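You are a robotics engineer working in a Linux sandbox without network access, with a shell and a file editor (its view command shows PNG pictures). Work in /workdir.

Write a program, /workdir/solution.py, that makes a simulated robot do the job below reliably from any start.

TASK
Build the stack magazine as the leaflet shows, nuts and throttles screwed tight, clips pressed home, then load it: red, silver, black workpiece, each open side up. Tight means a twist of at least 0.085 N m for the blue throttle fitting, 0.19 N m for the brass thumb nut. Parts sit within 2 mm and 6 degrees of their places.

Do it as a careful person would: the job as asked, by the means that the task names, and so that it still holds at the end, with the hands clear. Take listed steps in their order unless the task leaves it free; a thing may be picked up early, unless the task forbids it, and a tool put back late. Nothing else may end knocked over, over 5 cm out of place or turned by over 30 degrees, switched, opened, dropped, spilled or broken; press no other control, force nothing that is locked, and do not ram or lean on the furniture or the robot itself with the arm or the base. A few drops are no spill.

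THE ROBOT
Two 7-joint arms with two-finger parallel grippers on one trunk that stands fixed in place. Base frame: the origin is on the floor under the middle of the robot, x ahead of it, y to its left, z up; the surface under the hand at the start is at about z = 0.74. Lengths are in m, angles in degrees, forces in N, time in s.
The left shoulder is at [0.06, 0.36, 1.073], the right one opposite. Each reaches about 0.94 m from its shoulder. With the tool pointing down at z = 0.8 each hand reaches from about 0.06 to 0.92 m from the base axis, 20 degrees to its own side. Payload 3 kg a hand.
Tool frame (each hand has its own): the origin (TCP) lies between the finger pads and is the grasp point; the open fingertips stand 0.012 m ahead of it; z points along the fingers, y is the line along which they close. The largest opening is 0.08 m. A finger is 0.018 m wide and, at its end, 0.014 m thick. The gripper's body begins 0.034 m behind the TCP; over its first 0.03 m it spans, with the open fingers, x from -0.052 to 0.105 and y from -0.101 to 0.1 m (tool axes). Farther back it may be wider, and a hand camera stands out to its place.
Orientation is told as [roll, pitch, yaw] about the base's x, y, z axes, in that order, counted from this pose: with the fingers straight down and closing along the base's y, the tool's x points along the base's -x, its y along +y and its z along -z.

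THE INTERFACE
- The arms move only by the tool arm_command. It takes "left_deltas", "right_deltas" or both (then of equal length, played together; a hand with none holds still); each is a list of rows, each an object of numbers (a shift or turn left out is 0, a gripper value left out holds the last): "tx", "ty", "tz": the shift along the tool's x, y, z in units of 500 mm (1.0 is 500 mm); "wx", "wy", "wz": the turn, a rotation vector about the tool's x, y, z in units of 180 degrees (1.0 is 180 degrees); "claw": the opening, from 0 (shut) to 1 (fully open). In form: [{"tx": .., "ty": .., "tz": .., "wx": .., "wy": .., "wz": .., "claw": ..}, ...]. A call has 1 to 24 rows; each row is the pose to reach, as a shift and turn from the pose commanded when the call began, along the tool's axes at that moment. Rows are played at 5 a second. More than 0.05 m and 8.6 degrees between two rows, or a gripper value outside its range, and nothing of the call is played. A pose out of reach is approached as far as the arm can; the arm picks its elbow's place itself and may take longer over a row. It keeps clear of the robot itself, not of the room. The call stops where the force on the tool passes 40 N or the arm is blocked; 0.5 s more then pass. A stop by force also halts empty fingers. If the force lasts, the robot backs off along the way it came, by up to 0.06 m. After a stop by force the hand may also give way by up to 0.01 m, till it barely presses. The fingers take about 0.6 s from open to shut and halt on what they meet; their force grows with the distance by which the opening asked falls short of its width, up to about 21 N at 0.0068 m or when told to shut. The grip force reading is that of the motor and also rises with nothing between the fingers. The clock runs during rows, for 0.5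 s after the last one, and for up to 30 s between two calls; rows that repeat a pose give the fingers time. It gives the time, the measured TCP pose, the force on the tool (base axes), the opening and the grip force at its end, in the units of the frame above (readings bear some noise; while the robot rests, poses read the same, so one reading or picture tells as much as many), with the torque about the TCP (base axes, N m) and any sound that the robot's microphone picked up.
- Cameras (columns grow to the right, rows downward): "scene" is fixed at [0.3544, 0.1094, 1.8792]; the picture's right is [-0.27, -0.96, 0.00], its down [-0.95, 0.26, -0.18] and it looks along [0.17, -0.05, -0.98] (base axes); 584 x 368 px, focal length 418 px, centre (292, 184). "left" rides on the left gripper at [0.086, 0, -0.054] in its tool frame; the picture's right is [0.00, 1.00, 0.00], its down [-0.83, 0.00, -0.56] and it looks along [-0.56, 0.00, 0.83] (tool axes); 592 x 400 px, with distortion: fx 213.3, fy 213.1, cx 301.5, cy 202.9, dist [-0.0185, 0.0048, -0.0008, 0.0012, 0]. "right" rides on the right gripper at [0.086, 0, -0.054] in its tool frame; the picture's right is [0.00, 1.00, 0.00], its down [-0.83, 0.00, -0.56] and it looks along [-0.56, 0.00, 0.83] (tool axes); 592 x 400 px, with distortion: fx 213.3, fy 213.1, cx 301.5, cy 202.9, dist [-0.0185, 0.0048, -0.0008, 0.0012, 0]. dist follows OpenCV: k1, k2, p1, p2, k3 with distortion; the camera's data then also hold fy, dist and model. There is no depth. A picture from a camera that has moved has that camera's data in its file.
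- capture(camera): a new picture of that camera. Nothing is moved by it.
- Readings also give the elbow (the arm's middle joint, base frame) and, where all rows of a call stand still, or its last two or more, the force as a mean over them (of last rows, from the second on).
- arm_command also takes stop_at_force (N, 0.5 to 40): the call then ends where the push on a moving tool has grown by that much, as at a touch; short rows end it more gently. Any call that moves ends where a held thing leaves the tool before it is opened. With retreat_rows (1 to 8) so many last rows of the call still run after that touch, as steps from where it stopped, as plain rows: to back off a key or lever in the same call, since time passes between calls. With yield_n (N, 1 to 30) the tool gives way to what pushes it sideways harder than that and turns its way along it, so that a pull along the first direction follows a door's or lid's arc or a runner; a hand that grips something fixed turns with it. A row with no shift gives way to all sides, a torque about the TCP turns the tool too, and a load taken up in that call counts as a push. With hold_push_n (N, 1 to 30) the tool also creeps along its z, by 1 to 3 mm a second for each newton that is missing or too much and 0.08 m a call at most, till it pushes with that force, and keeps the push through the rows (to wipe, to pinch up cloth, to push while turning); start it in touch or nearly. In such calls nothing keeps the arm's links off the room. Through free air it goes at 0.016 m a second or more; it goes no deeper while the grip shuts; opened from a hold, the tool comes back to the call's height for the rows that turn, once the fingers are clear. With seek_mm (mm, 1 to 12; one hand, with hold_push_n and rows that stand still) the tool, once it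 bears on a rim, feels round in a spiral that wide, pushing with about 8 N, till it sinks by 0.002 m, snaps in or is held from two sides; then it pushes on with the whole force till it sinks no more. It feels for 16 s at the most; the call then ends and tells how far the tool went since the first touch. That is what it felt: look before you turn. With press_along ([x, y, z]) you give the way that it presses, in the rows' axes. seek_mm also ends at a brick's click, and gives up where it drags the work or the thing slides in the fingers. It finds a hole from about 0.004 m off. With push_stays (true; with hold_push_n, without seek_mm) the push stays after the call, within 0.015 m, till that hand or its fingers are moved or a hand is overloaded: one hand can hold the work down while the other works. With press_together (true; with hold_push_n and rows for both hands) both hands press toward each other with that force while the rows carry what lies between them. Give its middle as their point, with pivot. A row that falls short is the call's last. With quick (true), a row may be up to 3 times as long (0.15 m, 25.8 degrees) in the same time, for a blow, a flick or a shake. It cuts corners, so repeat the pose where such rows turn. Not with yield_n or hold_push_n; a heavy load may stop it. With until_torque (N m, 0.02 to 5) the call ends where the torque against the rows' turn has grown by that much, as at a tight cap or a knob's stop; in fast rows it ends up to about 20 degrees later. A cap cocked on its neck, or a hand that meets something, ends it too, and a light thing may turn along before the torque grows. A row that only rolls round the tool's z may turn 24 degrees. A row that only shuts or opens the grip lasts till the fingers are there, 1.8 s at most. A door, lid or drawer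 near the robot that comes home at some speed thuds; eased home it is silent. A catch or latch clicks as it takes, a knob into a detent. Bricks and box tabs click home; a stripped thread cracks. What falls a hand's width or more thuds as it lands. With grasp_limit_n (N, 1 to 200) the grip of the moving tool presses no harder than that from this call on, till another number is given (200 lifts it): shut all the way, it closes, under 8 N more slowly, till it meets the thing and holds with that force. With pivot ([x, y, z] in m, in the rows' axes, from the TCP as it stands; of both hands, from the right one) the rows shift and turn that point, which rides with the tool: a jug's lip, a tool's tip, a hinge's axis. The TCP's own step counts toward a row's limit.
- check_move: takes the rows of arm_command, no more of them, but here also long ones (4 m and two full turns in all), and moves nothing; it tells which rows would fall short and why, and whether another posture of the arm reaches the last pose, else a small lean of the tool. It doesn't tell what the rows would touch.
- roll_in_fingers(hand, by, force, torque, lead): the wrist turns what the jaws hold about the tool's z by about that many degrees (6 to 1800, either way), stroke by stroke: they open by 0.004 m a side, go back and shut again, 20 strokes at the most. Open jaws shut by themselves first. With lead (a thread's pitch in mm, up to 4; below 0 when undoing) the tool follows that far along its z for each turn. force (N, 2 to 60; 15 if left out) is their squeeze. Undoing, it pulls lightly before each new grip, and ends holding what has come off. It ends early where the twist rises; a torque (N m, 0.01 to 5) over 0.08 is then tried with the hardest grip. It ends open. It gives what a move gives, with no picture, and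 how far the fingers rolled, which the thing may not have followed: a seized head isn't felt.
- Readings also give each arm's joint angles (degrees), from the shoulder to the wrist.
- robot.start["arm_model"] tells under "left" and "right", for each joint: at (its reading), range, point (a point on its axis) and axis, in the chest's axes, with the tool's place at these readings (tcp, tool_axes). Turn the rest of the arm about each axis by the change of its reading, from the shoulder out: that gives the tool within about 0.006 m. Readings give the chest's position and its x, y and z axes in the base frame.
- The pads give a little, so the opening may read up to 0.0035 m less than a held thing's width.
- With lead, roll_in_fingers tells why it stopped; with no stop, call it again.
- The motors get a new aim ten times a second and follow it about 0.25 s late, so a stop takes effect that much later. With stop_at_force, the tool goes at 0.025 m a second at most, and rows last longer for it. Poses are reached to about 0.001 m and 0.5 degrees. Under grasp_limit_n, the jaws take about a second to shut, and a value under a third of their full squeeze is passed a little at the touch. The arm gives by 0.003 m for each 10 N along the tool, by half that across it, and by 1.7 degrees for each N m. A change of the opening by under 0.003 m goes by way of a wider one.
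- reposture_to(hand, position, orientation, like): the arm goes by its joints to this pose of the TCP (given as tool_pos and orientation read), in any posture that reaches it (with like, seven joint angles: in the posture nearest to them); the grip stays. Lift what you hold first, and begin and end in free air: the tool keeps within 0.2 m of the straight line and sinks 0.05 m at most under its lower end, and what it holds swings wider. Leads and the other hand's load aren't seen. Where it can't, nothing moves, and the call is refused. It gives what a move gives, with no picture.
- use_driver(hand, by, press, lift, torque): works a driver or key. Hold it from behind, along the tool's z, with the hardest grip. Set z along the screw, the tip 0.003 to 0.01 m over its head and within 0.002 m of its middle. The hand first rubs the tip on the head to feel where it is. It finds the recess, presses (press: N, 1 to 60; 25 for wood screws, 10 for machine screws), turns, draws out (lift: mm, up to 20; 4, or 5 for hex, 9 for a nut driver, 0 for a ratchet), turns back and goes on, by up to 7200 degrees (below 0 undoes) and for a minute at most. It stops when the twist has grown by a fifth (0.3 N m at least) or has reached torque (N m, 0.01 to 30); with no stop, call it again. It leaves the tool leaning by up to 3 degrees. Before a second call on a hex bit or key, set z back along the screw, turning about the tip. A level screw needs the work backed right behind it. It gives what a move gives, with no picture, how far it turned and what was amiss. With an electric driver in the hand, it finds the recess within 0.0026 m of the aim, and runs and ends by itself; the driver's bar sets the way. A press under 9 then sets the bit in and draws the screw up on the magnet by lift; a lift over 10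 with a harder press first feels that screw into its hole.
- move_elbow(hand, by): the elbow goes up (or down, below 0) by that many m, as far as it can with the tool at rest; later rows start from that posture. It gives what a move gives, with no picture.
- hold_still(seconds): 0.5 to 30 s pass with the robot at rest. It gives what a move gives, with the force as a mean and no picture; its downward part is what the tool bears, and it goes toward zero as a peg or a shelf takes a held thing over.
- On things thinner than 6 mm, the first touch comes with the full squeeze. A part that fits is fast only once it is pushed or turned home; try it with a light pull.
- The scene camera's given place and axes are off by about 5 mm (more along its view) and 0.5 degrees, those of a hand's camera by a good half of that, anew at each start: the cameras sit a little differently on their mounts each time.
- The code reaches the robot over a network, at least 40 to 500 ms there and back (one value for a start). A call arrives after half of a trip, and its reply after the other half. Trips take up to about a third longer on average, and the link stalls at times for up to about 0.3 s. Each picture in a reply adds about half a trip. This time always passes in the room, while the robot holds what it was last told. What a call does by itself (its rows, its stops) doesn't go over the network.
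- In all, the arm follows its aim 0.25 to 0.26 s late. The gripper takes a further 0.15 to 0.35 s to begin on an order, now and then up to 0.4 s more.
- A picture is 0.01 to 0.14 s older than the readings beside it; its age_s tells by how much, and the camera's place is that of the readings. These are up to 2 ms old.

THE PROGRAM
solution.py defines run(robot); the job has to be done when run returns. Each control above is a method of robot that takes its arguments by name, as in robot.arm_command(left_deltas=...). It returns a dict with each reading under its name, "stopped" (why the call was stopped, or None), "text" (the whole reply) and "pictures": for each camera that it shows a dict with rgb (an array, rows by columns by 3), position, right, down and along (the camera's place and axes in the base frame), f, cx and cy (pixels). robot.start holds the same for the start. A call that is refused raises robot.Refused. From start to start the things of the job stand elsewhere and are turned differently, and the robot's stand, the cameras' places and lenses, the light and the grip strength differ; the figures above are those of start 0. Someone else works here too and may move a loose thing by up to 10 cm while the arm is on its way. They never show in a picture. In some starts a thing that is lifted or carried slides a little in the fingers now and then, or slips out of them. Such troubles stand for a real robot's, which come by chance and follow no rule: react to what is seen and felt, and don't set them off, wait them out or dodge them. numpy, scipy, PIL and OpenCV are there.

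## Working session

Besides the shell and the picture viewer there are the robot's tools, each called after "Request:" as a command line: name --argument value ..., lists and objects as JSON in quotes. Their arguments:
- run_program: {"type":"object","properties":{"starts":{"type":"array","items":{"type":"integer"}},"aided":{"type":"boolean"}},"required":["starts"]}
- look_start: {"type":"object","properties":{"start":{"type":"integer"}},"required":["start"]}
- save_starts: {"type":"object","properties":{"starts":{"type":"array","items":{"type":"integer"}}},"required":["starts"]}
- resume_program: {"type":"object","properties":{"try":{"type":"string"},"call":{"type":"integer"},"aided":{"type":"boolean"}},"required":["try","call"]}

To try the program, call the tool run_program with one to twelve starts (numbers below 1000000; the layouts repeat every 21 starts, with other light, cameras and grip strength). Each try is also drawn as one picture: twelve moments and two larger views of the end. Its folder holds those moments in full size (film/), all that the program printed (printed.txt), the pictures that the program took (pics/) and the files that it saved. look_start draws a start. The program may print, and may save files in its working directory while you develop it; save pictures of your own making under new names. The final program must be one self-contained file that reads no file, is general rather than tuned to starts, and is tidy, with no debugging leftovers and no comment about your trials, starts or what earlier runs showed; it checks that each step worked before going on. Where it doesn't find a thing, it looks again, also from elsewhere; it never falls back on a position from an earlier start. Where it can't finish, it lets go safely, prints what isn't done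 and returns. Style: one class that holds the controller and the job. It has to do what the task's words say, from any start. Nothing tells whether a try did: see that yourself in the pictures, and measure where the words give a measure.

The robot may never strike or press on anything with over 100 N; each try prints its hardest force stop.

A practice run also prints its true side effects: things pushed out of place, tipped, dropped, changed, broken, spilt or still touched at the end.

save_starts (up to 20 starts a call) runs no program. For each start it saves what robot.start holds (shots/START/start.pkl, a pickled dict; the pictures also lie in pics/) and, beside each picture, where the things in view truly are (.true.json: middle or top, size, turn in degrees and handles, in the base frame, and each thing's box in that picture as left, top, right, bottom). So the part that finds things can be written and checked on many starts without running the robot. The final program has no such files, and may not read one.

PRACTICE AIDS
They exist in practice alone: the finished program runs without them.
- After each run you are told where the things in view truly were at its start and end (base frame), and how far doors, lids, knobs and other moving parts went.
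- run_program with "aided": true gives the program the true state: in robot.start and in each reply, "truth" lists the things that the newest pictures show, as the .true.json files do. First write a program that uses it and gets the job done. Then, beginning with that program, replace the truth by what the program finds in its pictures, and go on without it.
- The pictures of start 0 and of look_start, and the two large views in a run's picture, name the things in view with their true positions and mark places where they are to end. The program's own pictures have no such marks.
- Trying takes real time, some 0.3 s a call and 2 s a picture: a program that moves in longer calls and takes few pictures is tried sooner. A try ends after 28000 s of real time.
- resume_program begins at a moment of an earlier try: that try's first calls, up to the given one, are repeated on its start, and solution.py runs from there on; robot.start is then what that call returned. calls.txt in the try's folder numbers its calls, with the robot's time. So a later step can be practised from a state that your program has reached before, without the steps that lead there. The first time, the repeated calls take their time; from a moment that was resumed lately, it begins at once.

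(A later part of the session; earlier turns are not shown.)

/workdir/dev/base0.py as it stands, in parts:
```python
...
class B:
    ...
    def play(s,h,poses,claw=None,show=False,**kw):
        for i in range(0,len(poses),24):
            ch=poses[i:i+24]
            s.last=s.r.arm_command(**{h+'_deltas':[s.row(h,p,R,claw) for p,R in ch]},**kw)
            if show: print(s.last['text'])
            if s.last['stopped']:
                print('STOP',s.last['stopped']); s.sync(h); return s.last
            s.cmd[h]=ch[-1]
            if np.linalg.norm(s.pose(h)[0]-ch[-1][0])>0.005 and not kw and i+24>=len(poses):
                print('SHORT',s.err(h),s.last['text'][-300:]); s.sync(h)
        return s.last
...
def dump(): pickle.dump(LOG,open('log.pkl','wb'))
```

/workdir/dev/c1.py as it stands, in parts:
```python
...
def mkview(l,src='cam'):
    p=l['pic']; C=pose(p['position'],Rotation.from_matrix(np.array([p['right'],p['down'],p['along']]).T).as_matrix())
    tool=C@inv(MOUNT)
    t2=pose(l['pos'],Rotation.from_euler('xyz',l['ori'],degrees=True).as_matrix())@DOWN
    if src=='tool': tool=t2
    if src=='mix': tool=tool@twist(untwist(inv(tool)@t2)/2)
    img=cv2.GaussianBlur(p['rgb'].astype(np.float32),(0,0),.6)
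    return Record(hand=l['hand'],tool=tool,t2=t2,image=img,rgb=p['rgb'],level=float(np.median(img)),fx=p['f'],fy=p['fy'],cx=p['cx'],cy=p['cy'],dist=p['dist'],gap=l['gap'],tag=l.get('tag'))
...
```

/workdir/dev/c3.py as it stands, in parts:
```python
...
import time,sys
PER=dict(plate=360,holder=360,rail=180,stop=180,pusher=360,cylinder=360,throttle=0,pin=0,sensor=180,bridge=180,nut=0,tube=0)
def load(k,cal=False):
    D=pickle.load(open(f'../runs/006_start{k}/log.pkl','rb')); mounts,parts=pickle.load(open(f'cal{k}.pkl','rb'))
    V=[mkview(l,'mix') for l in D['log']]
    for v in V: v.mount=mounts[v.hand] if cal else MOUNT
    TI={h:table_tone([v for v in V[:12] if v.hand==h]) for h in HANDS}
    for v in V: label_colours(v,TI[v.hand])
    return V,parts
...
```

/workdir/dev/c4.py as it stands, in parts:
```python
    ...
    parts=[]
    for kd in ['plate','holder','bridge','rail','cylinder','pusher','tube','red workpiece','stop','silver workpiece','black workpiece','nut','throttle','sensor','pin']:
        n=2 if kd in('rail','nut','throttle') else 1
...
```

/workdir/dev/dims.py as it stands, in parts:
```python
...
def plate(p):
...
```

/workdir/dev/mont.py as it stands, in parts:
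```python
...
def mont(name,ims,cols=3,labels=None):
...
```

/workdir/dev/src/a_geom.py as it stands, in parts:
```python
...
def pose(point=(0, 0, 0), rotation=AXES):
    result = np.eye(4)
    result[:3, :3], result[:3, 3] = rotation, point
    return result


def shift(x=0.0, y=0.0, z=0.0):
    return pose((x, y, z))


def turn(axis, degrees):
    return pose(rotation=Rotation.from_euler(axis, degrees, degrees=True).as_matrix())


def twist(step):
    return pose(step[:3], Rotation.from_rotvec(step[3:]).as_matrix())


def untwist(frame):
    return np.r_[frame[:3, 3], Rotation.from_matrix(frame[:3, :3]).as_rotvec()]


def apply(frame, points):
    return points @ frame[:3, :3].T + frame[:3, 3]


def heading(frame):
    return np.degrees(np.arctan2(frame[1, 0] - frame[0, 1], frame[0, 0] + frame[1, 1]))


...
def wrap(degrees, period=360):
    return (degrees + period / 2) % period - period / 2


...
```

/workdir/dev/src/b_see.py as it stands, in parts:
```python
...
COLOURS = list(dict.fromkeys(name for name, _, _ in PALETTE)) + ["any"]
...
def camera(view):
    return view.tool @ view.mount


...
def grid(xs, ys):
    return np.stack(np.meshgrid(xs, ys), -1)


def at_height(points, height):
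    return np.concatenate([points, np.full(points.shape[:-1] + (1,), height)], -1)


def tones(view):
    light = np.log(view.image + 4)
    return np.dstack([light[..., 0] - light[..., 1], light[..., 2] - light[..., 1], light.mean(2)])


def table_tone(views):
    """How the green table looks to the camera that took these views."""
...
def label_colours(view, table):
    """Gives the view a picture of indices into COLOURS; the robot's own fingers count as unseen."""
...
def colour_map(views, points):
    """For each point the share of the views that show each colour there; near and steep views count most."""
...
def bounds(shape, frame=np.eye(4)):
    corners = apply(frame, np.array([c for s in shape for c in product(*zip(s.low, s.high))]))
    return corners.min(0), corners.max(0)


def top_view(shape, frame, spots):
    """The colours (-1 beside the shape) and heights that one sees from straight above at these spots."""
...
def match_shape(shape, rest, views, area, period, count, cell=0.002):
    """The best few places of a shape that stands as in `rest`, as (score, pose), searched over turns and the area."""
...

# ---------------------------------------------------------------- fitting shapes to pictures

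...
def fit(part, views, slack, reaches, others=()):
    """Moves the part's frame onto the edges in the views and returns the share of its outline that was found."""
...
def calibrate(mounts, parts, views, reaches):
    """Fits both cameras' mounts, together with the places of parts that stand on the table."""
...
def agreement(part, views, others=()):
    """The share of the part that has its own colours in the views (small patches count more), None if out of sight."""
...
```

```bash
cd /workdir/dev && cat > src/c_plan.py <<'EOF'


# ---------------------------------------------------------------- room to move

CELL = 0.002
CORNER = np.array([0.0, -1.0])
SPOTS = grid(np.arange(700) * CELL + CORNER[0], np.arange(1000) * CELL + CORNER[1])
MARGINS = (0.002, 0.006, 0.014)
CARD_SLOPE, CARD_HEIGHT = np.tan(np.radians(60)), 0.26


def disc(radius):
    return cv2.getStructuringElement(cv2.MORPH_ELLIPSE, (2 * int(round(radius)) + 1,) * 2)


def cells(points):
    index = np.rint((points[..., :2] - CORNER) / CELL).astype(int)
    return np.clip(index[..., 1], 0, SPOTS.shape[0] - 1), np.clip(index[..., 0], 0, SPOTS.shape[1] - 1)


def with_parts(heights, parts):
    """A copy of a map of heights over the table with these parts added."""
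    heights = heights.copy()
    for part in parts:
        low, high = (cells(corner) for corner in bounds(part.shape, part.frame))
        patch = slice(low[0], high[0] + 1), slice(low[1], high[1] + 1)
        heights[patch] = np.maximum(heights[patch], top_view(part.shape, part.frame, SPOTS[patch])[1] - TABLE)
    return heights


def map_furniture(views, parts, plate):
    """Heights of all that is on the table but is no part, and where the table is bare or holds only parts."""
    spots, green = SPOTS[::2, ::2], COLOURS.index("table")
    bare = cv2.morphologyEx(np.uint8(colour_map(views, at_height(spots, TABLE))[..., green] > 0.2), cv2.MORPH_OPEN, disc(1))
    _, index, stats, _ = cv2.connectedComponentsWithStats(bare)
    main = np.uint8(index == 1 + stats[1:, cv2.CC_STAT_AREA].argmax())
    top = cv2.fillConvexPoly(np.zeros_like(main), cv2.convexHull(cv2.findNonZero(main)), 1)
    near_parts = cv2.dilate(np.uint8(with_parts(np.zeros(SPOTS.shape[:2]), parts)[::2, ::2] > 0), disc(4))
    taken = (cv2.erode(top, disc(3)) > 0) & (bare == 0) & (near_parts == 0)
    heights, rising = np.zeros(taken.shape, np.float32), taken.copy()
    for level in np.arange(0.012, CARD_HEIGHT, 0.012):
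        heights[rising] = level
        if rising.any():
            column = at_height(spots[rising], TABLE + level)
            column = np.resize(column, (len(column) // 1000 + 1, 1000, 3))
            rising[rising] = colour_map(views, column)[..., green].ravel()[:np.sum(rising)] < 0.1
    _, index, stats, middles = cv2.connectedComponentsWithStats(np.uint8(taken))
    large = [i for i in range(1, len(stats)) if stats[i, cv2.CC_STAT_AREA] * (2 * CELL) ** 2 > 0.03]
    if large:
        card = index == min(large, key=lambda i: abs(middles[i, 1] * 2 * CELL + CORNER[1] - plate.frame[1, 3]))
        foot = np.array([spots[row, card[row].argmax()] for row in np.flatnonzero(card.any(1))])
        foot = foot[foot[:, 0] < np.percentile(foot[:, 0], 60)]
        slant, start = np.polyfit(foot[:, 1], foot[:, 0], 1)
        behind = spots[..., 0] - slant * spots[..., 1] - start + 2 * CELL
        heights[card] = np.clip(behind * CARD_SLOPE, 0.004, CARD_HEIGHT)[card]
    free = cv2.erode(top, disc(3)) & np.uint8(~taken)
    return [cv2.resize(m, SPOTS.shape[1::-1], interpolation=cv2.INTER_NEAREST) for m in (heights, free)]


def padded(heights):
    """The heights in the base frame, grown all round by each of the margins."""
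    heights = np.float32(heights)
    return [TABLE + np.maximum(cv2.dilate(np.where(heights > 0, heights + np.float32(m), 0), disc(m / CELL)), 0.001)
            for m in MARGINS]


def skin(shape, step):
    """Points on the faces of the boxes round a shape's solids."""
    points = []
    for s in shape:
        ticks = [np.linspace(a, b, int((b - a) / step) + 2) for a, b in zip(s.low, s.high)]
        block = np.stack(np.meshgrid(*ticks), -1).reshape(-1, 3)
        points.append(block[np.any((block == s.low) | (block == s.high), 1)])
    return np.concatenate(points)


BODY = np.r_[skin([box(-52, 105, -101, 101, -34, -34)], 0.008)[::2],
             skin([box(-52, 105, -101, 101, -64, -34), box(-56, 110, -104, 104, -110, -64), box(-65, 65, -65, 65, -260, -110)], 0.03)]


def hand_points(gap):
    fingers = [box(-half, half, side * (gap * 500 + inner), side * (gap * 500 + outer), z0, z1) for side in (-1, 1)
               for inner, outer, half, z0, z1 in ((0, 14, 9, -12, 12), (2, 21, 10, -34, -12))]
    return np.r_[skin(fingers, 0.007), BODY]


def headroom(points, heights):
    """How high the lowest of these points is over a map of heights."""
    return (points[..., 2] - heights[cells(points)]).min(-1)


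def side_of(hand):
    return 1 if hand == "left" else -1


def shoulder(hand):
    return np.array([0.06, 0.36 * side_of(hand), 1.073])


def stretch(hand, tool):
    """The distance from the shoulder to the wrist; the arm is straight at 0.719 m."""
    offset = tool[:3, 3] - 0.207 * tool[:3, 2] - shoulder(hand)
    along = offset @ tool[:3, 2]
    return np.hypot(along, norm(offset - along * tool[:3, 2]) - 0.088)


def lean_of(tool):
    """The rotation vector that takes straight down to where the fingers point."""
    axis = np.cross(-UP, tool[:3, 2])
    return axis / (norm(axis) + 1e-12) * np.arctan2(norm(axis), -tool[2, 2])


def middle_yaw(hand, point):
    """The yaw at which the last joint is in the middle of its range when the tool is at this point."""
    offset = point - shoulder(hand)
    return np.degrees(np.arctan2(offset[1], offset[0])) - 45 * side_of(hand)


def wrist_turn(hand, tool):
    """How far the last joint is from the middle of its range, which is 164 degrees either way."""
    return wrap(heading(inv(twist(np.r_[0, 0, 0, lean_of(tool)])) @ tool @ DOWN) - middle_yaw(hand, tool[:3, 3]))


def tool_at(point, lean, yaw):
    return twist(np.r_[point, lean]) @ turn("z", yaw) @ DOWN


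def raised(frame, height):
    return shift(z=height) @ frame


def pose_cost(hand, tool, points, maps):
    """What speaks against this pose of the hand: inf if it is out of reach or would touch something."""
    reach, wrist = stretch(hand, tool), abs(wrist_turn(hand, tool))
    if not 0.3 < reach < 0.708 or wrist > 148 or tool[1, 3] * side_of(hand) < -0.25:
        return np.inf
    placed = apply(tool, points)
    tight = [headroom(placed, heights) < 0 for heights in maps]
    if tight[0]:
        return np.inf
    return (3 * tight[1] + tight[2] + (max(reach - 0.66, 0) / 0.03) ** 2 + (max(wrist - 90, 0) / 50) ** 2
            + (np.degrees(norm(lean_of(tool))) / 15) ** 1.5 + wrist / 400)


def route(hand, start, goal, points, heights):
    """Poses from start to goal, as low as lets these points (tool frame) pass over the heights."""
    yaws = [middle_yaw(hand, end[:3, 3]) + wrist_turn(hand, end) for end in (start, goal)]
    ends = [np.r_[end[:3, 3], lean_of(end), yaw] for end, yaw in zip((start, goal), yaws)]
    best = None
    for limit in (2.0, *(max(ends[0][0], ends[1][0]) - np.array([0.06, 0.12, 0.2]))):
        corners = np.array([ends[0], ends[0], ends[1], ends[1]])
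        corners[1:3, 0] = np.minimum(corners[1:3, 0], limit)
        trail = np.concatenate([np.linspace(a, b, 2 + int(max(norm((b - a)[:2]) / 0.015, abs(b - a)[6] / 6)))
                                for a, b in zip(corners, corners[1:])])
        cruise = max(s[2] - headroom(apply(tool_at(s[:3], s[3:6], s[6]), points), heights) for s in trail) + 0.004
        corners[:, 2] = np.maximum(corners[:, 2], cruise)
        corners = np.array([ends[0], *corners, ends[1]])
        length = norm(np.diff(corners[:, :3], axis=0) * [1, 1, 3], axis=1).sum()
        if best is None or length < best[0] - 0.005:
            best = length, corners
    corners = best[1]
    pace = np.array([0.04, 0.04, 0.035, 0.1, 0.1, 0.1, 7.0])
    clock = np.r_[0, np.cumsum(norm(np.diff(corners, axis=0) / pace, axis=1) + 1e-6)]
    ticks = np.unique(np.r_[clock[1:].round(1), np.arange(1.5, clock[-1] - 1.5), 0.5, clock[-1] - np.array([1.2, 0.5, 0.15])])
    states = np.stack([np.interp(ticks[ticks > 0], clock, column) for column in corners.T], 1)
    return [tool_at(s[:3], s[3:6], s[6]) for s in states] + [goal]


# ---------------------------------------------------------------- the parts and the leaflet

def kind(period, count, grips, entry=0.0):
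    """Symmetry in degrees (0: round), how many there are, the grips, and how deep (mm) the part goes into its place.

    A grip is (x, height of the fingertips, yaw of the jaws, width) in the part's frame.
    """
    return Record(period=period, count=count, grips=grips, entry=entry * MM)


def both_ways(x, tip, yaw, width):
    return [(x, tip, yaw, width), (x, tip, yaw + 180, width)]


KINDS = {
    "plate": kind(360, 1, []),
    "holder": kind(360, 1, []),
    "bridge": kind(180, 1, [(0, 9.5, yaw, 58) for yaw in range(0, 180, 15)], 20.3),
    "rail": kind(180, 2, [(0, 11, 0, 16)], 47.3),
    "cylinder": kind(360, 1, both_ways(3, 3, 0, 18), 10),
    "pusher": kind(360, 1, both_ways(-17, 7, 0, 41), 27),
    "tube": kind(0, 1, [(0, 45, 0, 49.6)], 13),
    "red workpiece": kind(0, 1, [(0, 14, 0, 39.6)], 12),
    "stop": kind(180, 1, [(0, 8, 90, 18), (0, 8, 0, 55.5)], 7.5),
    "silver workpiece": kind(0, 1, [(0, 14, 0, 39.6)], 12),
    "black workpiece": kind(0, 1, [(0, 14, 0, 39.6)], 12),
    "nut": kind(0, 2, [(0, 11, 0, 24.2)], 12.6),
    "throttle": kind(0, 2, [(0, 16, 0, 15.5)], 6),
    "sensor": kind(360, 1, both_ways(0, 8, 0, 25.2), 6.5),
    "pin": kind(0, 1, [(0, 19, 0, 13.6)], 17.5),
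    "reed": kind(180, 2, [(0, 9, 0, 23.2)], 13),
}
PITCHES = (0, 10, -10, 20, -20, 30, 40, 50)
ROLLS = (0, 8, -8, 15, -15, 22, -22)


def spins(name):
    return [turn("z", yaw) for yaw in range(0, 360, KINDS[name].period or 15)]


def grip_pose(grip, pitch, roll=0):
    """The tool's pose in the part's frame; however it leans, the lowest corner of the fingers stays at one height."""
    x, tip, yaw, _ = grip
    lean = np.radians(pitch)
    height = tip + 12 * np.cos(lean) + 9 * abs(np.sin(lean))
    return shift(x * MM, 0, height * MM) @ turn("z", yaw) @ turn("x", roll) @ turn("y", pitch) @ DOWN
EOF
cat > c5.py <<'EOF'
from c3 import *
exec(open('src/c_plan.py').read())
PL=dict(rail=[(80,-29.5,13.2),(80,29.5,13.2)],stop=[(165,0,13.2)],pusher=[(10,0,13.2)],cylinder=[(-110,0,20.2)],throttle=[(-154,0,36),(-66,0,36)],pin=[(-28,0,17.1)],sensor=[(165,0,37.2)],reed=[(-130,0,27.2),(-90,0,27.2)],bridge=[(80,0,40.2)],nut=[(42,-29.5,47.9),(118,29.5,47.9)],tube=[(80,0,47.9)])
for c in('red','silver','black'): PL[c+' workpiece']=[(80,0,106)]
def survey(V):
    parts=[]
    for kd,K in KINDS.items():
        if kd=='reed':
            parts+=[Record(shape=SHAPES[kd],frame=parts[1].frame@shift(u,0,.021),kind=kd) for u in(-.023,.023)]; continue
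        F=match_shape(SHAPES[kd],np.eye(4),V[:12],(.24,1.02,-.6,.62),K.period,K.count+2,.004 if kd in('plate','holder') else .002); C=[]
        for sc,T in F:
            p=Record(shape=SHAPES[kd],frame=T,kind=kd)
            W=sorted(V[:12],key=lambda v:norm((inv(camera(v))@T)[:3,3]*[1.5,1.5,1]))[:4]
            sup=fit(p,W,[8,8,0,0,0,12],[5,4,3,2.5]); ag=agreement(p,W) or 0; C.append((sc+sup+ag,p))
        parts+=[p for _,p in sorted(C,key=lambda c:-c[0])[:K.count]]
    return parts
ims=[]
for k in map(int,sys.argv[1:]):
    V,truth=load(k,True); parts=survey(V); t0=time.time()
    H,free=map_furniture(V,parts,parts[0]); t1=time.time()
    pickle.dump((parts,H,free),open(f'map{k}.pkl','wb'))
    h=with_parts(H,parts); im=cv2.applyColorMap(np.uint8(np.sqrt(np.clip(h/.26,0,1))*255),cv2.COLORMAP_JET)[...,::-1].copy(); im[(free==0)&(h==0)]=0
    ims.append(im[100:850,100:620].transpose(1,0,2)[::-1,::-1])
    print(k,round(t1-t0,1),flush=True)
mont('a'+sys.argv[1],ims,3)
EOF
export OMP_NUM_THREADS=1 OPENBLAS_NUM_THREADS=1; python c5.py 1 2 3 4 5 6 > o1 & python c5.py 7 8 9 10 11 12 >o2; wait; cat o1 o2
```

```text
1 0.6
2 0.6
3 0.7
4 0.6
5 0.6
6 0.5
7 0.6
8 0.6
9 0.6
10 0.8Traceback (most recent call last):
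  File "/workdir/dev/c5.py", line 20, in <module>
    H,free=map_furniture(V,parts,parts[0]); t1=time.time()
           ~~~~~~~~~~~~~^^^^^^^^^^^^^^^^^^
  File "<string>", line 53, in map_furniture
    raise TypeError("expected non-empty vector for x")
TypeError: expected non-empty vector for x
```

View /workdir/v/a7.png

```text
The path /workdir/v/a7.png does not exist. Please provide a valid path.
```

```bash
cd /workdir/dev && sed -i 's/foot = foot\[foot\[:, 0\] < np.percentile(foot\[:, 0\], 60)\]/foot = foot[foot[:, 0] <= np.percentile(foot[:, 0], 60)]/' src/c_plan.py; export OMP_NUM_THREADS=1 OPENBLAS_NUM_THREADS=1; python c5.py 11 > o1 & python c5.py 12 >o2; wait; python - <<'EOF'
from c3 import *
exec(open('src/c_plan.py').read())
ims=[]
for k in range(1,13):
    parts,H,free=pickle.load(open(f'map{k}.pkl','rb'))
    h=with_parts(H,parts); im=cv2.applyColorMap(np.uint8(np.sqrt(np.clip(h/.26,0,1))*255),cv2.COLORMAP_JET)[...,::-1].copy(); im[(free==0)&(h==0)]=0
    ims.append(cv2.resize(im[100:850,100:620].transpose(1,0,2)[::-1,::-1],None,fx=.62,fy=.62,interpolation=cv2.INTER_AREA))
mont('a',ims,4,range(1,13))
EOF
```

```text
(no output)
```

View /workdir/v/a.png

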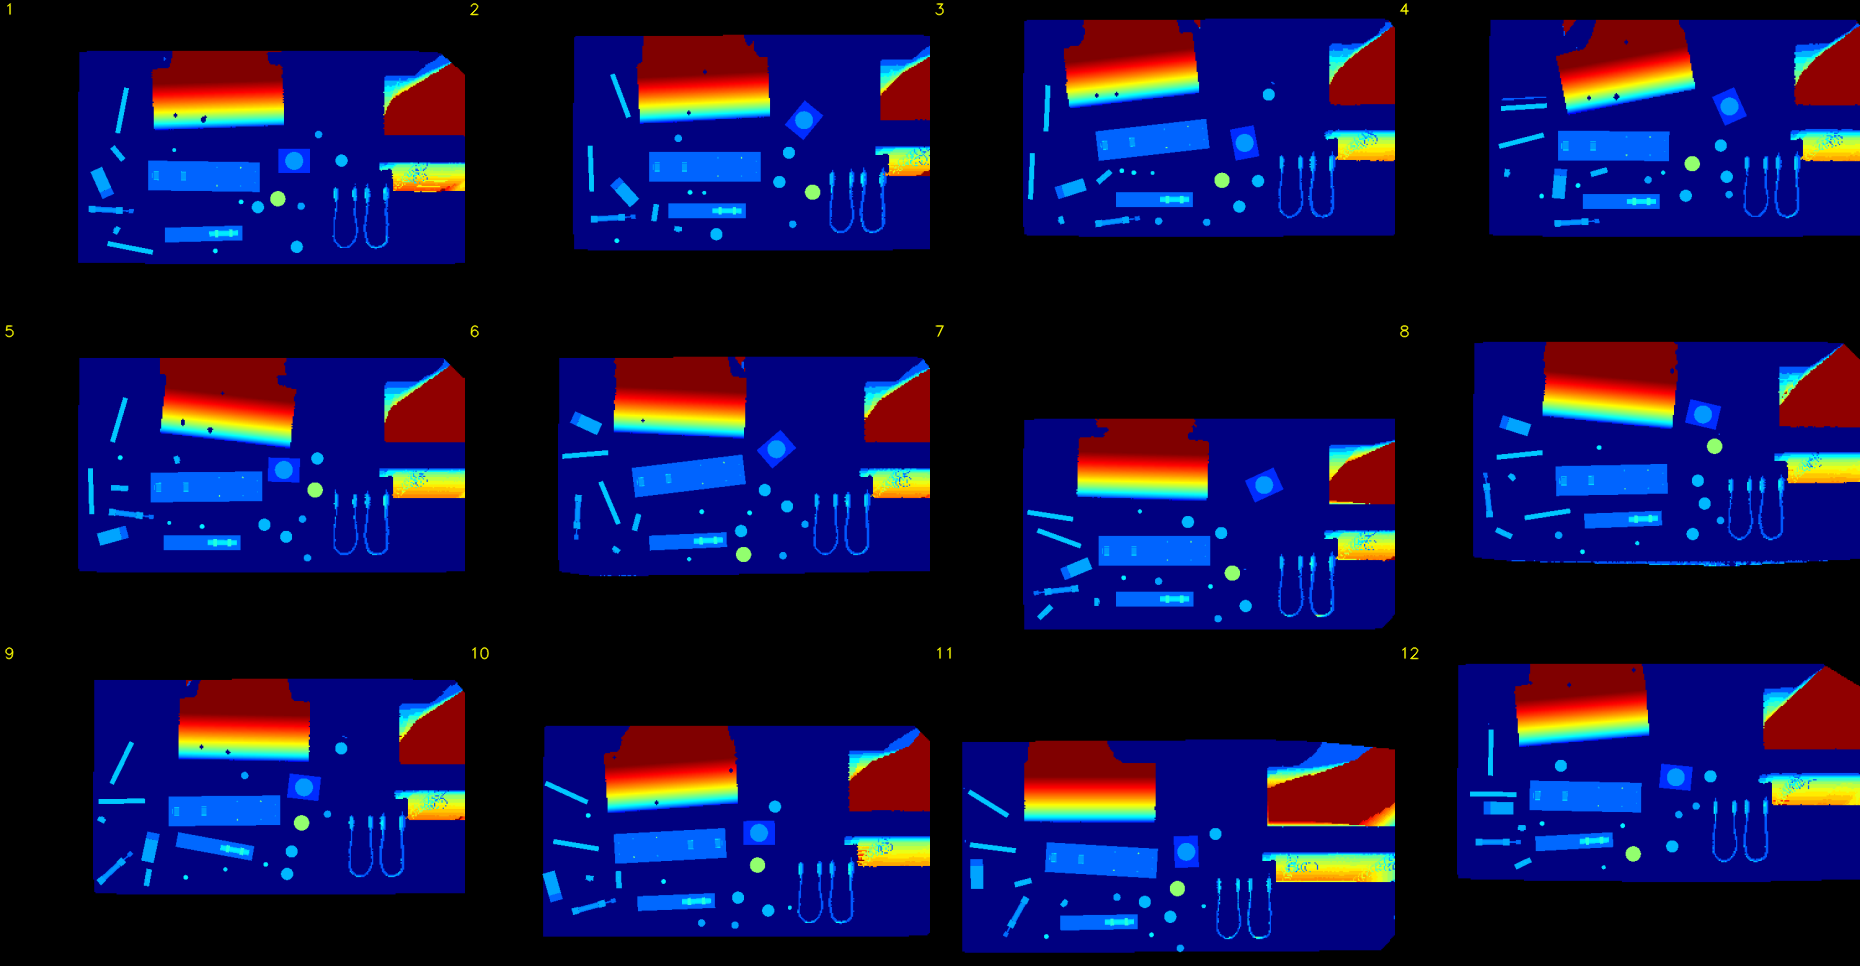

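```bash
cd /workdir/dev && python - <<'EOF'
s=open('src/c_plan.py').read()
s=s.replace("[::2, ::2] > 0), disc(4))","[::2, ::2] > 0), disc(7))")
s=s.replace("""        heights[card] = np.clip(behind * CARD_SLOPE, 0.004, CARD_HEIGHT)[card]
    free = cv2.erode(top, disc(3)) & np.uint8(~taken)
""","""        card = cv2.fillConvexPoly(np.zeros_like(main), cv2.convexHull(cv2.findNonZero(np.uint8(card))), 1) > 0
        heights[card] = np.clip(behind * CARD_SLOPE, 0.004, CARD_HEIGHT)[card]
    free = cv2.erode(top, disc(3)) & np.uint8(heights == 0)
""")
s+='''

def step(name, base, x, y, z):
    """A step of the leaflet: which part goes where (mm) on which part."""
    return Record(name=name, base=base, seat=shift(x * MM, y * MM, z * MM))


LEAFLET = [
    step("rail", "plate", 80, -29.5, 13.2), step("rail", "plate", 80, 29.5, 13.2),
    step("stop", "plate", 165, 0, 13.2), step("pusher", "plate", 10, 0, 13.2),
    step("cylinder", "plate", -110, 0, 20.2),
    step("throttle", "cylinder", -44, 0, 16), step("throttle", "cylinder", 44, 0, 16), step("pin", "cylinder", 82, 0, -3.1),
    step("sensor", "stop", 0, 0, 24), step("reed", "cylinder", -20, 0, 7), step("reed", "cylinder", 20, 0, 7),
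    step("bridge", "plate", 80, 0, 40.2),
    step("nut", "plate", 42, -29.5, 47.9), step("nut", "plate", 118, 29.5, 47.9),
    step("tube", "bridge", 0, 0, 7.7),
    step("red workpiece", "tube", 0, 0, 58), step("silver workpiece", "tube", 0, 0, 58),
    step("black workpiece", "tube", 0, 0, 58),
]
WORK_AREA = (0.24, 1.02, -0.6, 0.64)
STANDING = (8, 8, 0, 0, 0, 12)
'''
open('src/c_plan.py','w').write(s)
EOF
cat > src/d_job.py <<'EOF'


class Assembler:
    """Drives both arms through the leaflet's steps and keeps track of where every part is."""

    def __init__(self, robot):
        self.robot = robot
        self.readings = dict(robot.start)
        self.mounts = {hand: MOUNT.copy() for hand in HANDS}
        self.tones = {}
        self.parts = []
        self.furniture = self.free = None

    # ------------------------------------------------------------ arms

    def call(self, control, **arguments):
        reply = getattr(self.robot, control)(**arguments)
        self.readings.update(reply)
        return reply

    def tool(self, hand):
        angles = self.readings[f"{hand}_orientation"]
        return pose(self.readings[f"{hand}_tool_pos"], Rotation.from_euler("xyz", angles, degrees=True).as_matrix()) @ DOWN

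    def gap(self, hand):
        return self.readings[f"{hand}_finger_gap"]

    def play(self, paths, gap=None, **options):
        """Sends each hand along its poses, counted from where it is measured to be; False if the call was stopped."""
        origins = {hand: self.tool(hand) for hand in paths}
        for first in range(0, len(next(iter(paths.values()))), 24):
            rows = {}
            for hand, path in paths.items():
                steps = [untwist(inv(origins[hand]) @ goal) / np.repeat([0.5, np.pi], 3) for goal in path[first:first + 24]]
                rows[f"{hand}_deltas"] = [dict(zip(("tx", "ty", "tz", "wx", "wy", "wz"), map(float, s))) for s in steps]
                if gap is not None:
                    rows[f"{hand}_deltas"][0]["claw"] = float(np.clip(gap / 0.08, 0, 1))
                origins[hand] = path[first:first + 24][-1]
            if self.call("arm_command", **rows, **options)["stopped"]:
                return False
        return True

    def line(self, hand, goal, stride):
        start = self.tool(hand)
        way = untwist(inv(start) @ goal)
        count = int(max(norm(way[:3]) / stride, np.degrees(norm(way[3:])) / 6)) + 1
        return [start @ twist(way * k / count) for k in range(1, count + 1)]

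    def move(self, hand, goal, stride=0.015, **options):
        return self.play({hand: self.line(hand, goal, stride)}, **options)

    def set_gap(self, hand, gap, **options):
        self.play({hand: [self.tool(hand)]}, gap, **options)

    def heights(self, without=()):
        return with_parts(self.furniture, [p for p in self.parts if not any(p is other for other in without)])

    def travel(self, hand, goal, load=None, gap=None):
        """Takes the hand, and the part that it holds, to a pose over and round whatever is in the way."""
        start = self.tool(hand)
        points = hand_points(max(self.gap(hand), gap or 0))
        if load:
            points = np.r_[points, apply(load.held, skin(load.shape, 0.008))]
        return self.play({hand: route(hand, start, goal, points, padded(self.heights([load]))[-1])}, gap)

    def park(self, hand):
        rest = tool_at((0.42, 0.5 * side_of(hand), 1.0), (0, 0, 0), 0)
        if norm((self.tool(hand) - rest)[:3, 3]) > 0.03:
            self.travel(hand, rest)

    # ------------------------------------------------------------ eyes

    def look(self, hand):
        picture = self.robot.capture(camera=hand)["pictures"][hand]
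        axes = np.array([picture["right"], picture["down"], picture["along"]]).T
        told = pose(picture["position"], Rotation.from_matrix(axes).as_matrix()) @ inv(MOUNT)
        apart = untwist(inv(told) @ self.tool(hand))
        image = cv2.GaussianBlur(np.float32(picture["rgb"]), (0, 0), 0.6)
        view = Record(hand=hand, tool=told @ twist(apart / 2 * (norm(apart[:3]) < 0.0015)), mount=self.mounts[hand],
                      gap=self.gap(hand), image=image, level=float(np.median(image)), fx=picture["f"],
                      fy=picture.get("fy", picture["f"]), cx=picture["cx"], cy=picture["cy"],
                      dist=picture.get("dist", np.zeros(5)))
        if hand in self.tones:
            label_colours(view, self.tones[hand])
        return view

    def named(self, name):
        return next(part for part in self.parts if part.name == name)

    def scan(self):
        """Pictures of the whole table, from both hands at once."""
        views = []
        for x, y in ((0.38, 0.42), (0.38, 0.17), (0.58, 0.17), (0.76, 0.17), (0.76, 0.41), (0.58, 0.42)):
            paths = {hand: self.line(hand, tool_at((x, y * side_of(hand), 1.045), (0, 0, 0), 0), 0.04) for hand in HANDS}
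            rows = max(map(len, paths.values())) + 1
            self.play({hand: path + path[-1:] * (rows - len(path)) for hand, path in paths.items()}, 0.08)
            views += [self.look(hand) for hand in HANDS]
        return views

    def search(self, name, views, area, count=1):
        """The likeliest parts of this kind in the area, each with the merit of its match."""
        shape, found = SHAPES[name], []
        cell = 0.004 if name in ("plate", "holder") else 0.002
        for score, frame in match_shape(shape, np.eye(4), views, area, KINDS[name].period, count + 2, cell):
            part = Record(name=name, shape=shape, frame=frame, step=None)
            near = sorted(views, key=lambda view: norm((inv(camera(view)) @ frame)[:3, 3] * [1.5, 1.5, 1]))[:4]
            part.merit = score + fit(part, near, STANDING, (5, 4, 3, 2.5)) + (agreement(part, near) or 0)
            found.append(part)
        return sorted(found, key=lambda part: -part.merit)[:count]

    def survey(self):
        """Finds all parts and obstacles, and how each camera sits on its hand."""
        views = self.scan()
        for hand in HANDS:
            self.tones[hand] = table_tone([view for view in views if view.hand == hand])
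        for view in views:
            label_colours(view, self.tones[view.hand])
        self.parts = self.search("plate", views, WORK_AREA)
        plate = self.parts[0]
        self.furniture, self.free = map_furniture(views, self.parts, plate)
        close = []
        for hand in HANDS:
            for yaw, aside in ((75, 0.11), (0, 0.1), (-75, 0.15)):
                goal = tool_at((*plate.frame[:2, 3] + [-0.01, aside * side_of(hand)], 0.88), (0, 0, 0), yaw * side_of(hand))
                while stretch(hand, goal) > 0.69:
                    goal = shift(-0.01) @ goal
                self.travel(hand, goal)
                close.append(self.look(hand))
            self.park(hand)
        calibrate(self.mounts, self.parts, views + close, (10, 10, 8, 6, 4, 3, 2.5))
        for name in list(KINDS)[1:-1]:
            self.parts += self.search(name, views + close, WORK_AREA, KINDS[name].count)
        holder = self.named("holder")
        self.parts += [Record(name="reed", shape=SHAPES["reed"], frame=holder.frame @ shift(x, 0, 0.021), step=None)
                       for x in (-0.023, 0.023)]
        calibrate(self.mounts, [p for p in self.parts if p.name in ("plate", "rail", "bridge", "stop")], views + close,
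                  (3, 2.5, 2.5))
        self.furniture, self.free = map_furniture(views + close, self.parts, plate)

    # ------------------------------------------------------------ planning

    def seat(self, step):
        """Where the step's part is to end, in the base frame."""
        return self.named(step.base).frame @ step.seat

    def best_pose(self, hand, name, frame, grip, pitch, maps, rolls=(0,)):
        """The cheapest way to have this grip on a part at this frame, as (cost, the part's frame as gripped, tool)."""
        points, best = hand_points(min(grip[3] * MM + 0.01, 0.08)), (np.inf, None, None)
        for roll in rolls:
            for spin in spins(name):
                tool = frame @ spin @ grip_pose(grip, pitch, roll)
                cost = pose_cost(hand, tool, points, maps) + abs(roll) / 3
                if cost < best[0]:
                    best = cost, frame @ spin, tool
        return best

    def plan(self, part, target):
        """The best hand and grip to take the part to the target in one go, or None."""
        maps, options = padded(self.heights([part])), []
        rolls = ROLLS if part.name in ("rail", "pusher", "stop") else (0,)
        for hand, grip, pitch in product(HANDS, KINDS[part.name].grips, PITCHES):
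            place = self.best_pose(hand, part.name, target, grip, pitch, maps)[0]
            if place < np.inf:
                pick, frame, tool = self.best_pose(hand, part.name, part.frame, grip, pitch, maps, rolls)
                options.append(Record(cost=pick + 1.5 * place, hand=hand, grip=grip, pitch=pitch, frame=frame, tool=tool))
        best = min(options, key=lambda option: option.cost, default=None)
        return best if best and best.cost < np.inf else None


def run(robot):
    Assembler(robot).run()
EOF
cat > c6.py <<'EOF'
import sys,pickle,time
for f in('a_geom','b_see','c_plan','d_job'): exec(open(f'src/{f}.py').read())
for k in map(int,sys.argv[1:]):
    parts,H,free=pickle.load(open(f'map{k}.pkl','rb'))
    A=Assembler(Record(start={})); A.parts=parts; A.furniture=H; A.free=free
    for p in parts: p.name=p.kind; p.step=None
    out=[]; t0=time.time()
    for st in LEAFLET:
        C=[(A.plan(p,A.seat(st)),p) for p in parts if p.name==st.name and p.step is None]
        pl,p=min(C,key=lambda c:c[0].cost if c[0] else 1e9)
        out.append(st.name[:4]+(f':{pl.hand[0]}{pl.pitch}/{np.degrees(norm(lean_of(pl.tool))):.0f}({pl.cost:.0f})' if pl else ':NONE'))
        p.frame=A.seat(st); p.step=st
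        if 'workp' in st.name: p.frame=raised(p.frame,-.08)
    print(k,round(time.time()-t0),' '.join(out),flush=True)
EOF
export OMP_NUM_THREADS=1 OPENBLAS_NUM_THREADS=1; python c5.py 1 2 3 4 5 6 > o1 & python c5.py 7 8 9 10 11 12 >o2; wait;  python c6.py 1 2 3 4 5 6 > o1 & python c6.py 7 8 9 10 11 12 >o2; wait; cat o1 o2
```

```text
1 5 rail:l0/0(2) rail:NONE stop:NONE push:l0/0(6) cyli:l0/0(2) thro:l0/0(2) thro:l10/10(4) pin:l10/10(9) sens:l-20/20(6) reed:l0/0(3) reed:l0/0(3) brid:r0/0(2) nut:r0/0(2) nut:r-10/10(4) tube:r0/0(0) red :r0/0(6) silv:r0/0(6) blac:r0/0(6)
2 4 rail:l-10/10(10) rail:NONE stop:r0/0(3) push:l0/0(8) cyli:l0/0(2) thro:l0/0(2) thro:l0/0(3) pin:r10/10(8) sens:r-10/10(4) reed:l0/0(3) reed:l0/0(3) brid:r-10/10(4) nut:r0/0(2) nut:NONE tube:r0/0(0) red :r0/0(6) silv:r0/0(6) blac:r0/0(6)
3 3 rail:NONE rail:NONE stop:r0/0(5) push:NONE cyli:l-10/10(3) thro:l0/0(2) thro:l-10/10(3) pin:l-10/10(11) sens:NONE reed:l0/0(3) reed:l0/0(4) brid:r-10/10(3) nut:r0/0(2) nut:r10/10(5) tube:r-10/10(1) red :r40/40(20) silv:r-10/10(7) blac:r-10/10(7)
4 3 rail:NONE rail:NONE stop:r10/10(10) push:NONE cyli:l0/0(2) thro:l0/0(2) thro:l0/0(3) pin:l-10/10(14) sens:NONE reed:l0/0(3) reed:l0/0(3) brid:r30/30(17) nut:r0/0(2) nut:r0/0(3) tube:r0/0(0) red :r0/0(6) silv:r0/0(6) blac:r0/0(6)
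5 4 rail:l0/0(2) rail:NONE stop:l-20/20(7) push:NONE cyli:l0/0(2) thro:l0/0(2) thro:l0/0(2) pin:l0/0(6) sens:NONE reed:l0/0(3) reed:l0/0(3) brid:r20/20(10) nut:r0/0(2) nut:r0/0(2) tube:r0/0(0) red :r0/0(6) silv:r0/0(6) blac:r0/0(6)
6 3 rail:l-10/10(11) rail:NONE stop:r0/0(2) push:NONE cyli:l0/0(3) thro:l0/0(2) thro:r-10/10(3) pin:l0/0(7) sens:r-10/10(3) reed:l0/0(3) reed:l0/0(3) brid:r0/0(3) nut:r0/0(2) nut:r0/0(2) tube:r0/0(0) red :r0/0(6) silv:r0/0(6) blac:r0/0(6)
7 5 rail:l0/0(2) rail:l0/0(2) stop:NONE push:l0/0(7) cyli:NONE thro:l0/0(2) thro:l0/0(3) pin:l0/0(7) sens:NONE reed:r0/0(3) reed:r0/0(3) brid:r0/0(2) nut:l0/0(2) nut:l0/0(3) tube:r10/10(1) red :r0/0(7) silv:r30/30(13) blac:NONE
8 4 rail:l0/0(4) rail:NONE stop:l40/41(24) push:NONE cyli:l0/0(2) thro:l0/0(2) thro:l20/20(10) pin:l0/0(6) sens:NONE reed:l0/0(3) reed:l0/0(3) brid:NONE nut:r0/0(2) nut:r0/0(2) tube:r0/0(1) red :r0/0(6) silv:r0/0(6) blac:r0/0(6)
9 4 rail:l0/0(3) rail:NONE stop:r10/10(8) push:l0/0(7) cyli:l0/0(2) thro:l0/0(2) thro:l0/0(2) pin:l0/0(6) sens:NONE reed:l0/0(3) reed:r0/0(4) brid:r10/10(5) nut:r0/0(3) nut:r20/20(7) tube:r0/0(0) red :NONE silv:r0/0(6) blac:r0/0(6)
10 4 rail:l0/0(2) rail:l0/0(2) stop:l0/0(3) push:l0/0(7) cyli:NONE thro:l0/0(2) thro:r0/0(2) pin:r20/20(11) sens:l0/0(8) reed:l0/0(3) reed:l0/0(3) brid:r0/0(2) nut:l0/0(2) nut:l0/0(2) tube:r0/0(0) red :r0/0(6) silv:l0/0(6) blac:r20/20(10)
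11 5 rail:l0/0(2) rail:l0/0(3) stop:l10/10(9) push:NONE cyli:l20/20(8) thro:l0/0(2) thro:l40/40(13) pin:r0/0(6) sens:l10/10(4) reed:l0/0(3) reed:r0/0(4) brid:r0/0(2) nut:l0/0(2) nut:l0/0(2) tube:r0/0(0) red :r0/0(6) silv:r0/0(6) blac:r0/0(6)
12 4 rail:NONE rail:NONE stop:l-10/10(6) push:l0/0(6) cyli:l0/0(2) thro:l0/0(2) thro:l10/10(4) pin:l0/0(6) sens:l-20/20(13) reed:l0/0(3) reed:l0/0(3) brid:r10/10(4) nut:r0/0(3) nut:r10/10(4) tube:l0/0(1) red :l10/10(11) silv:r0/0(8) blac:r0/0(7)
```

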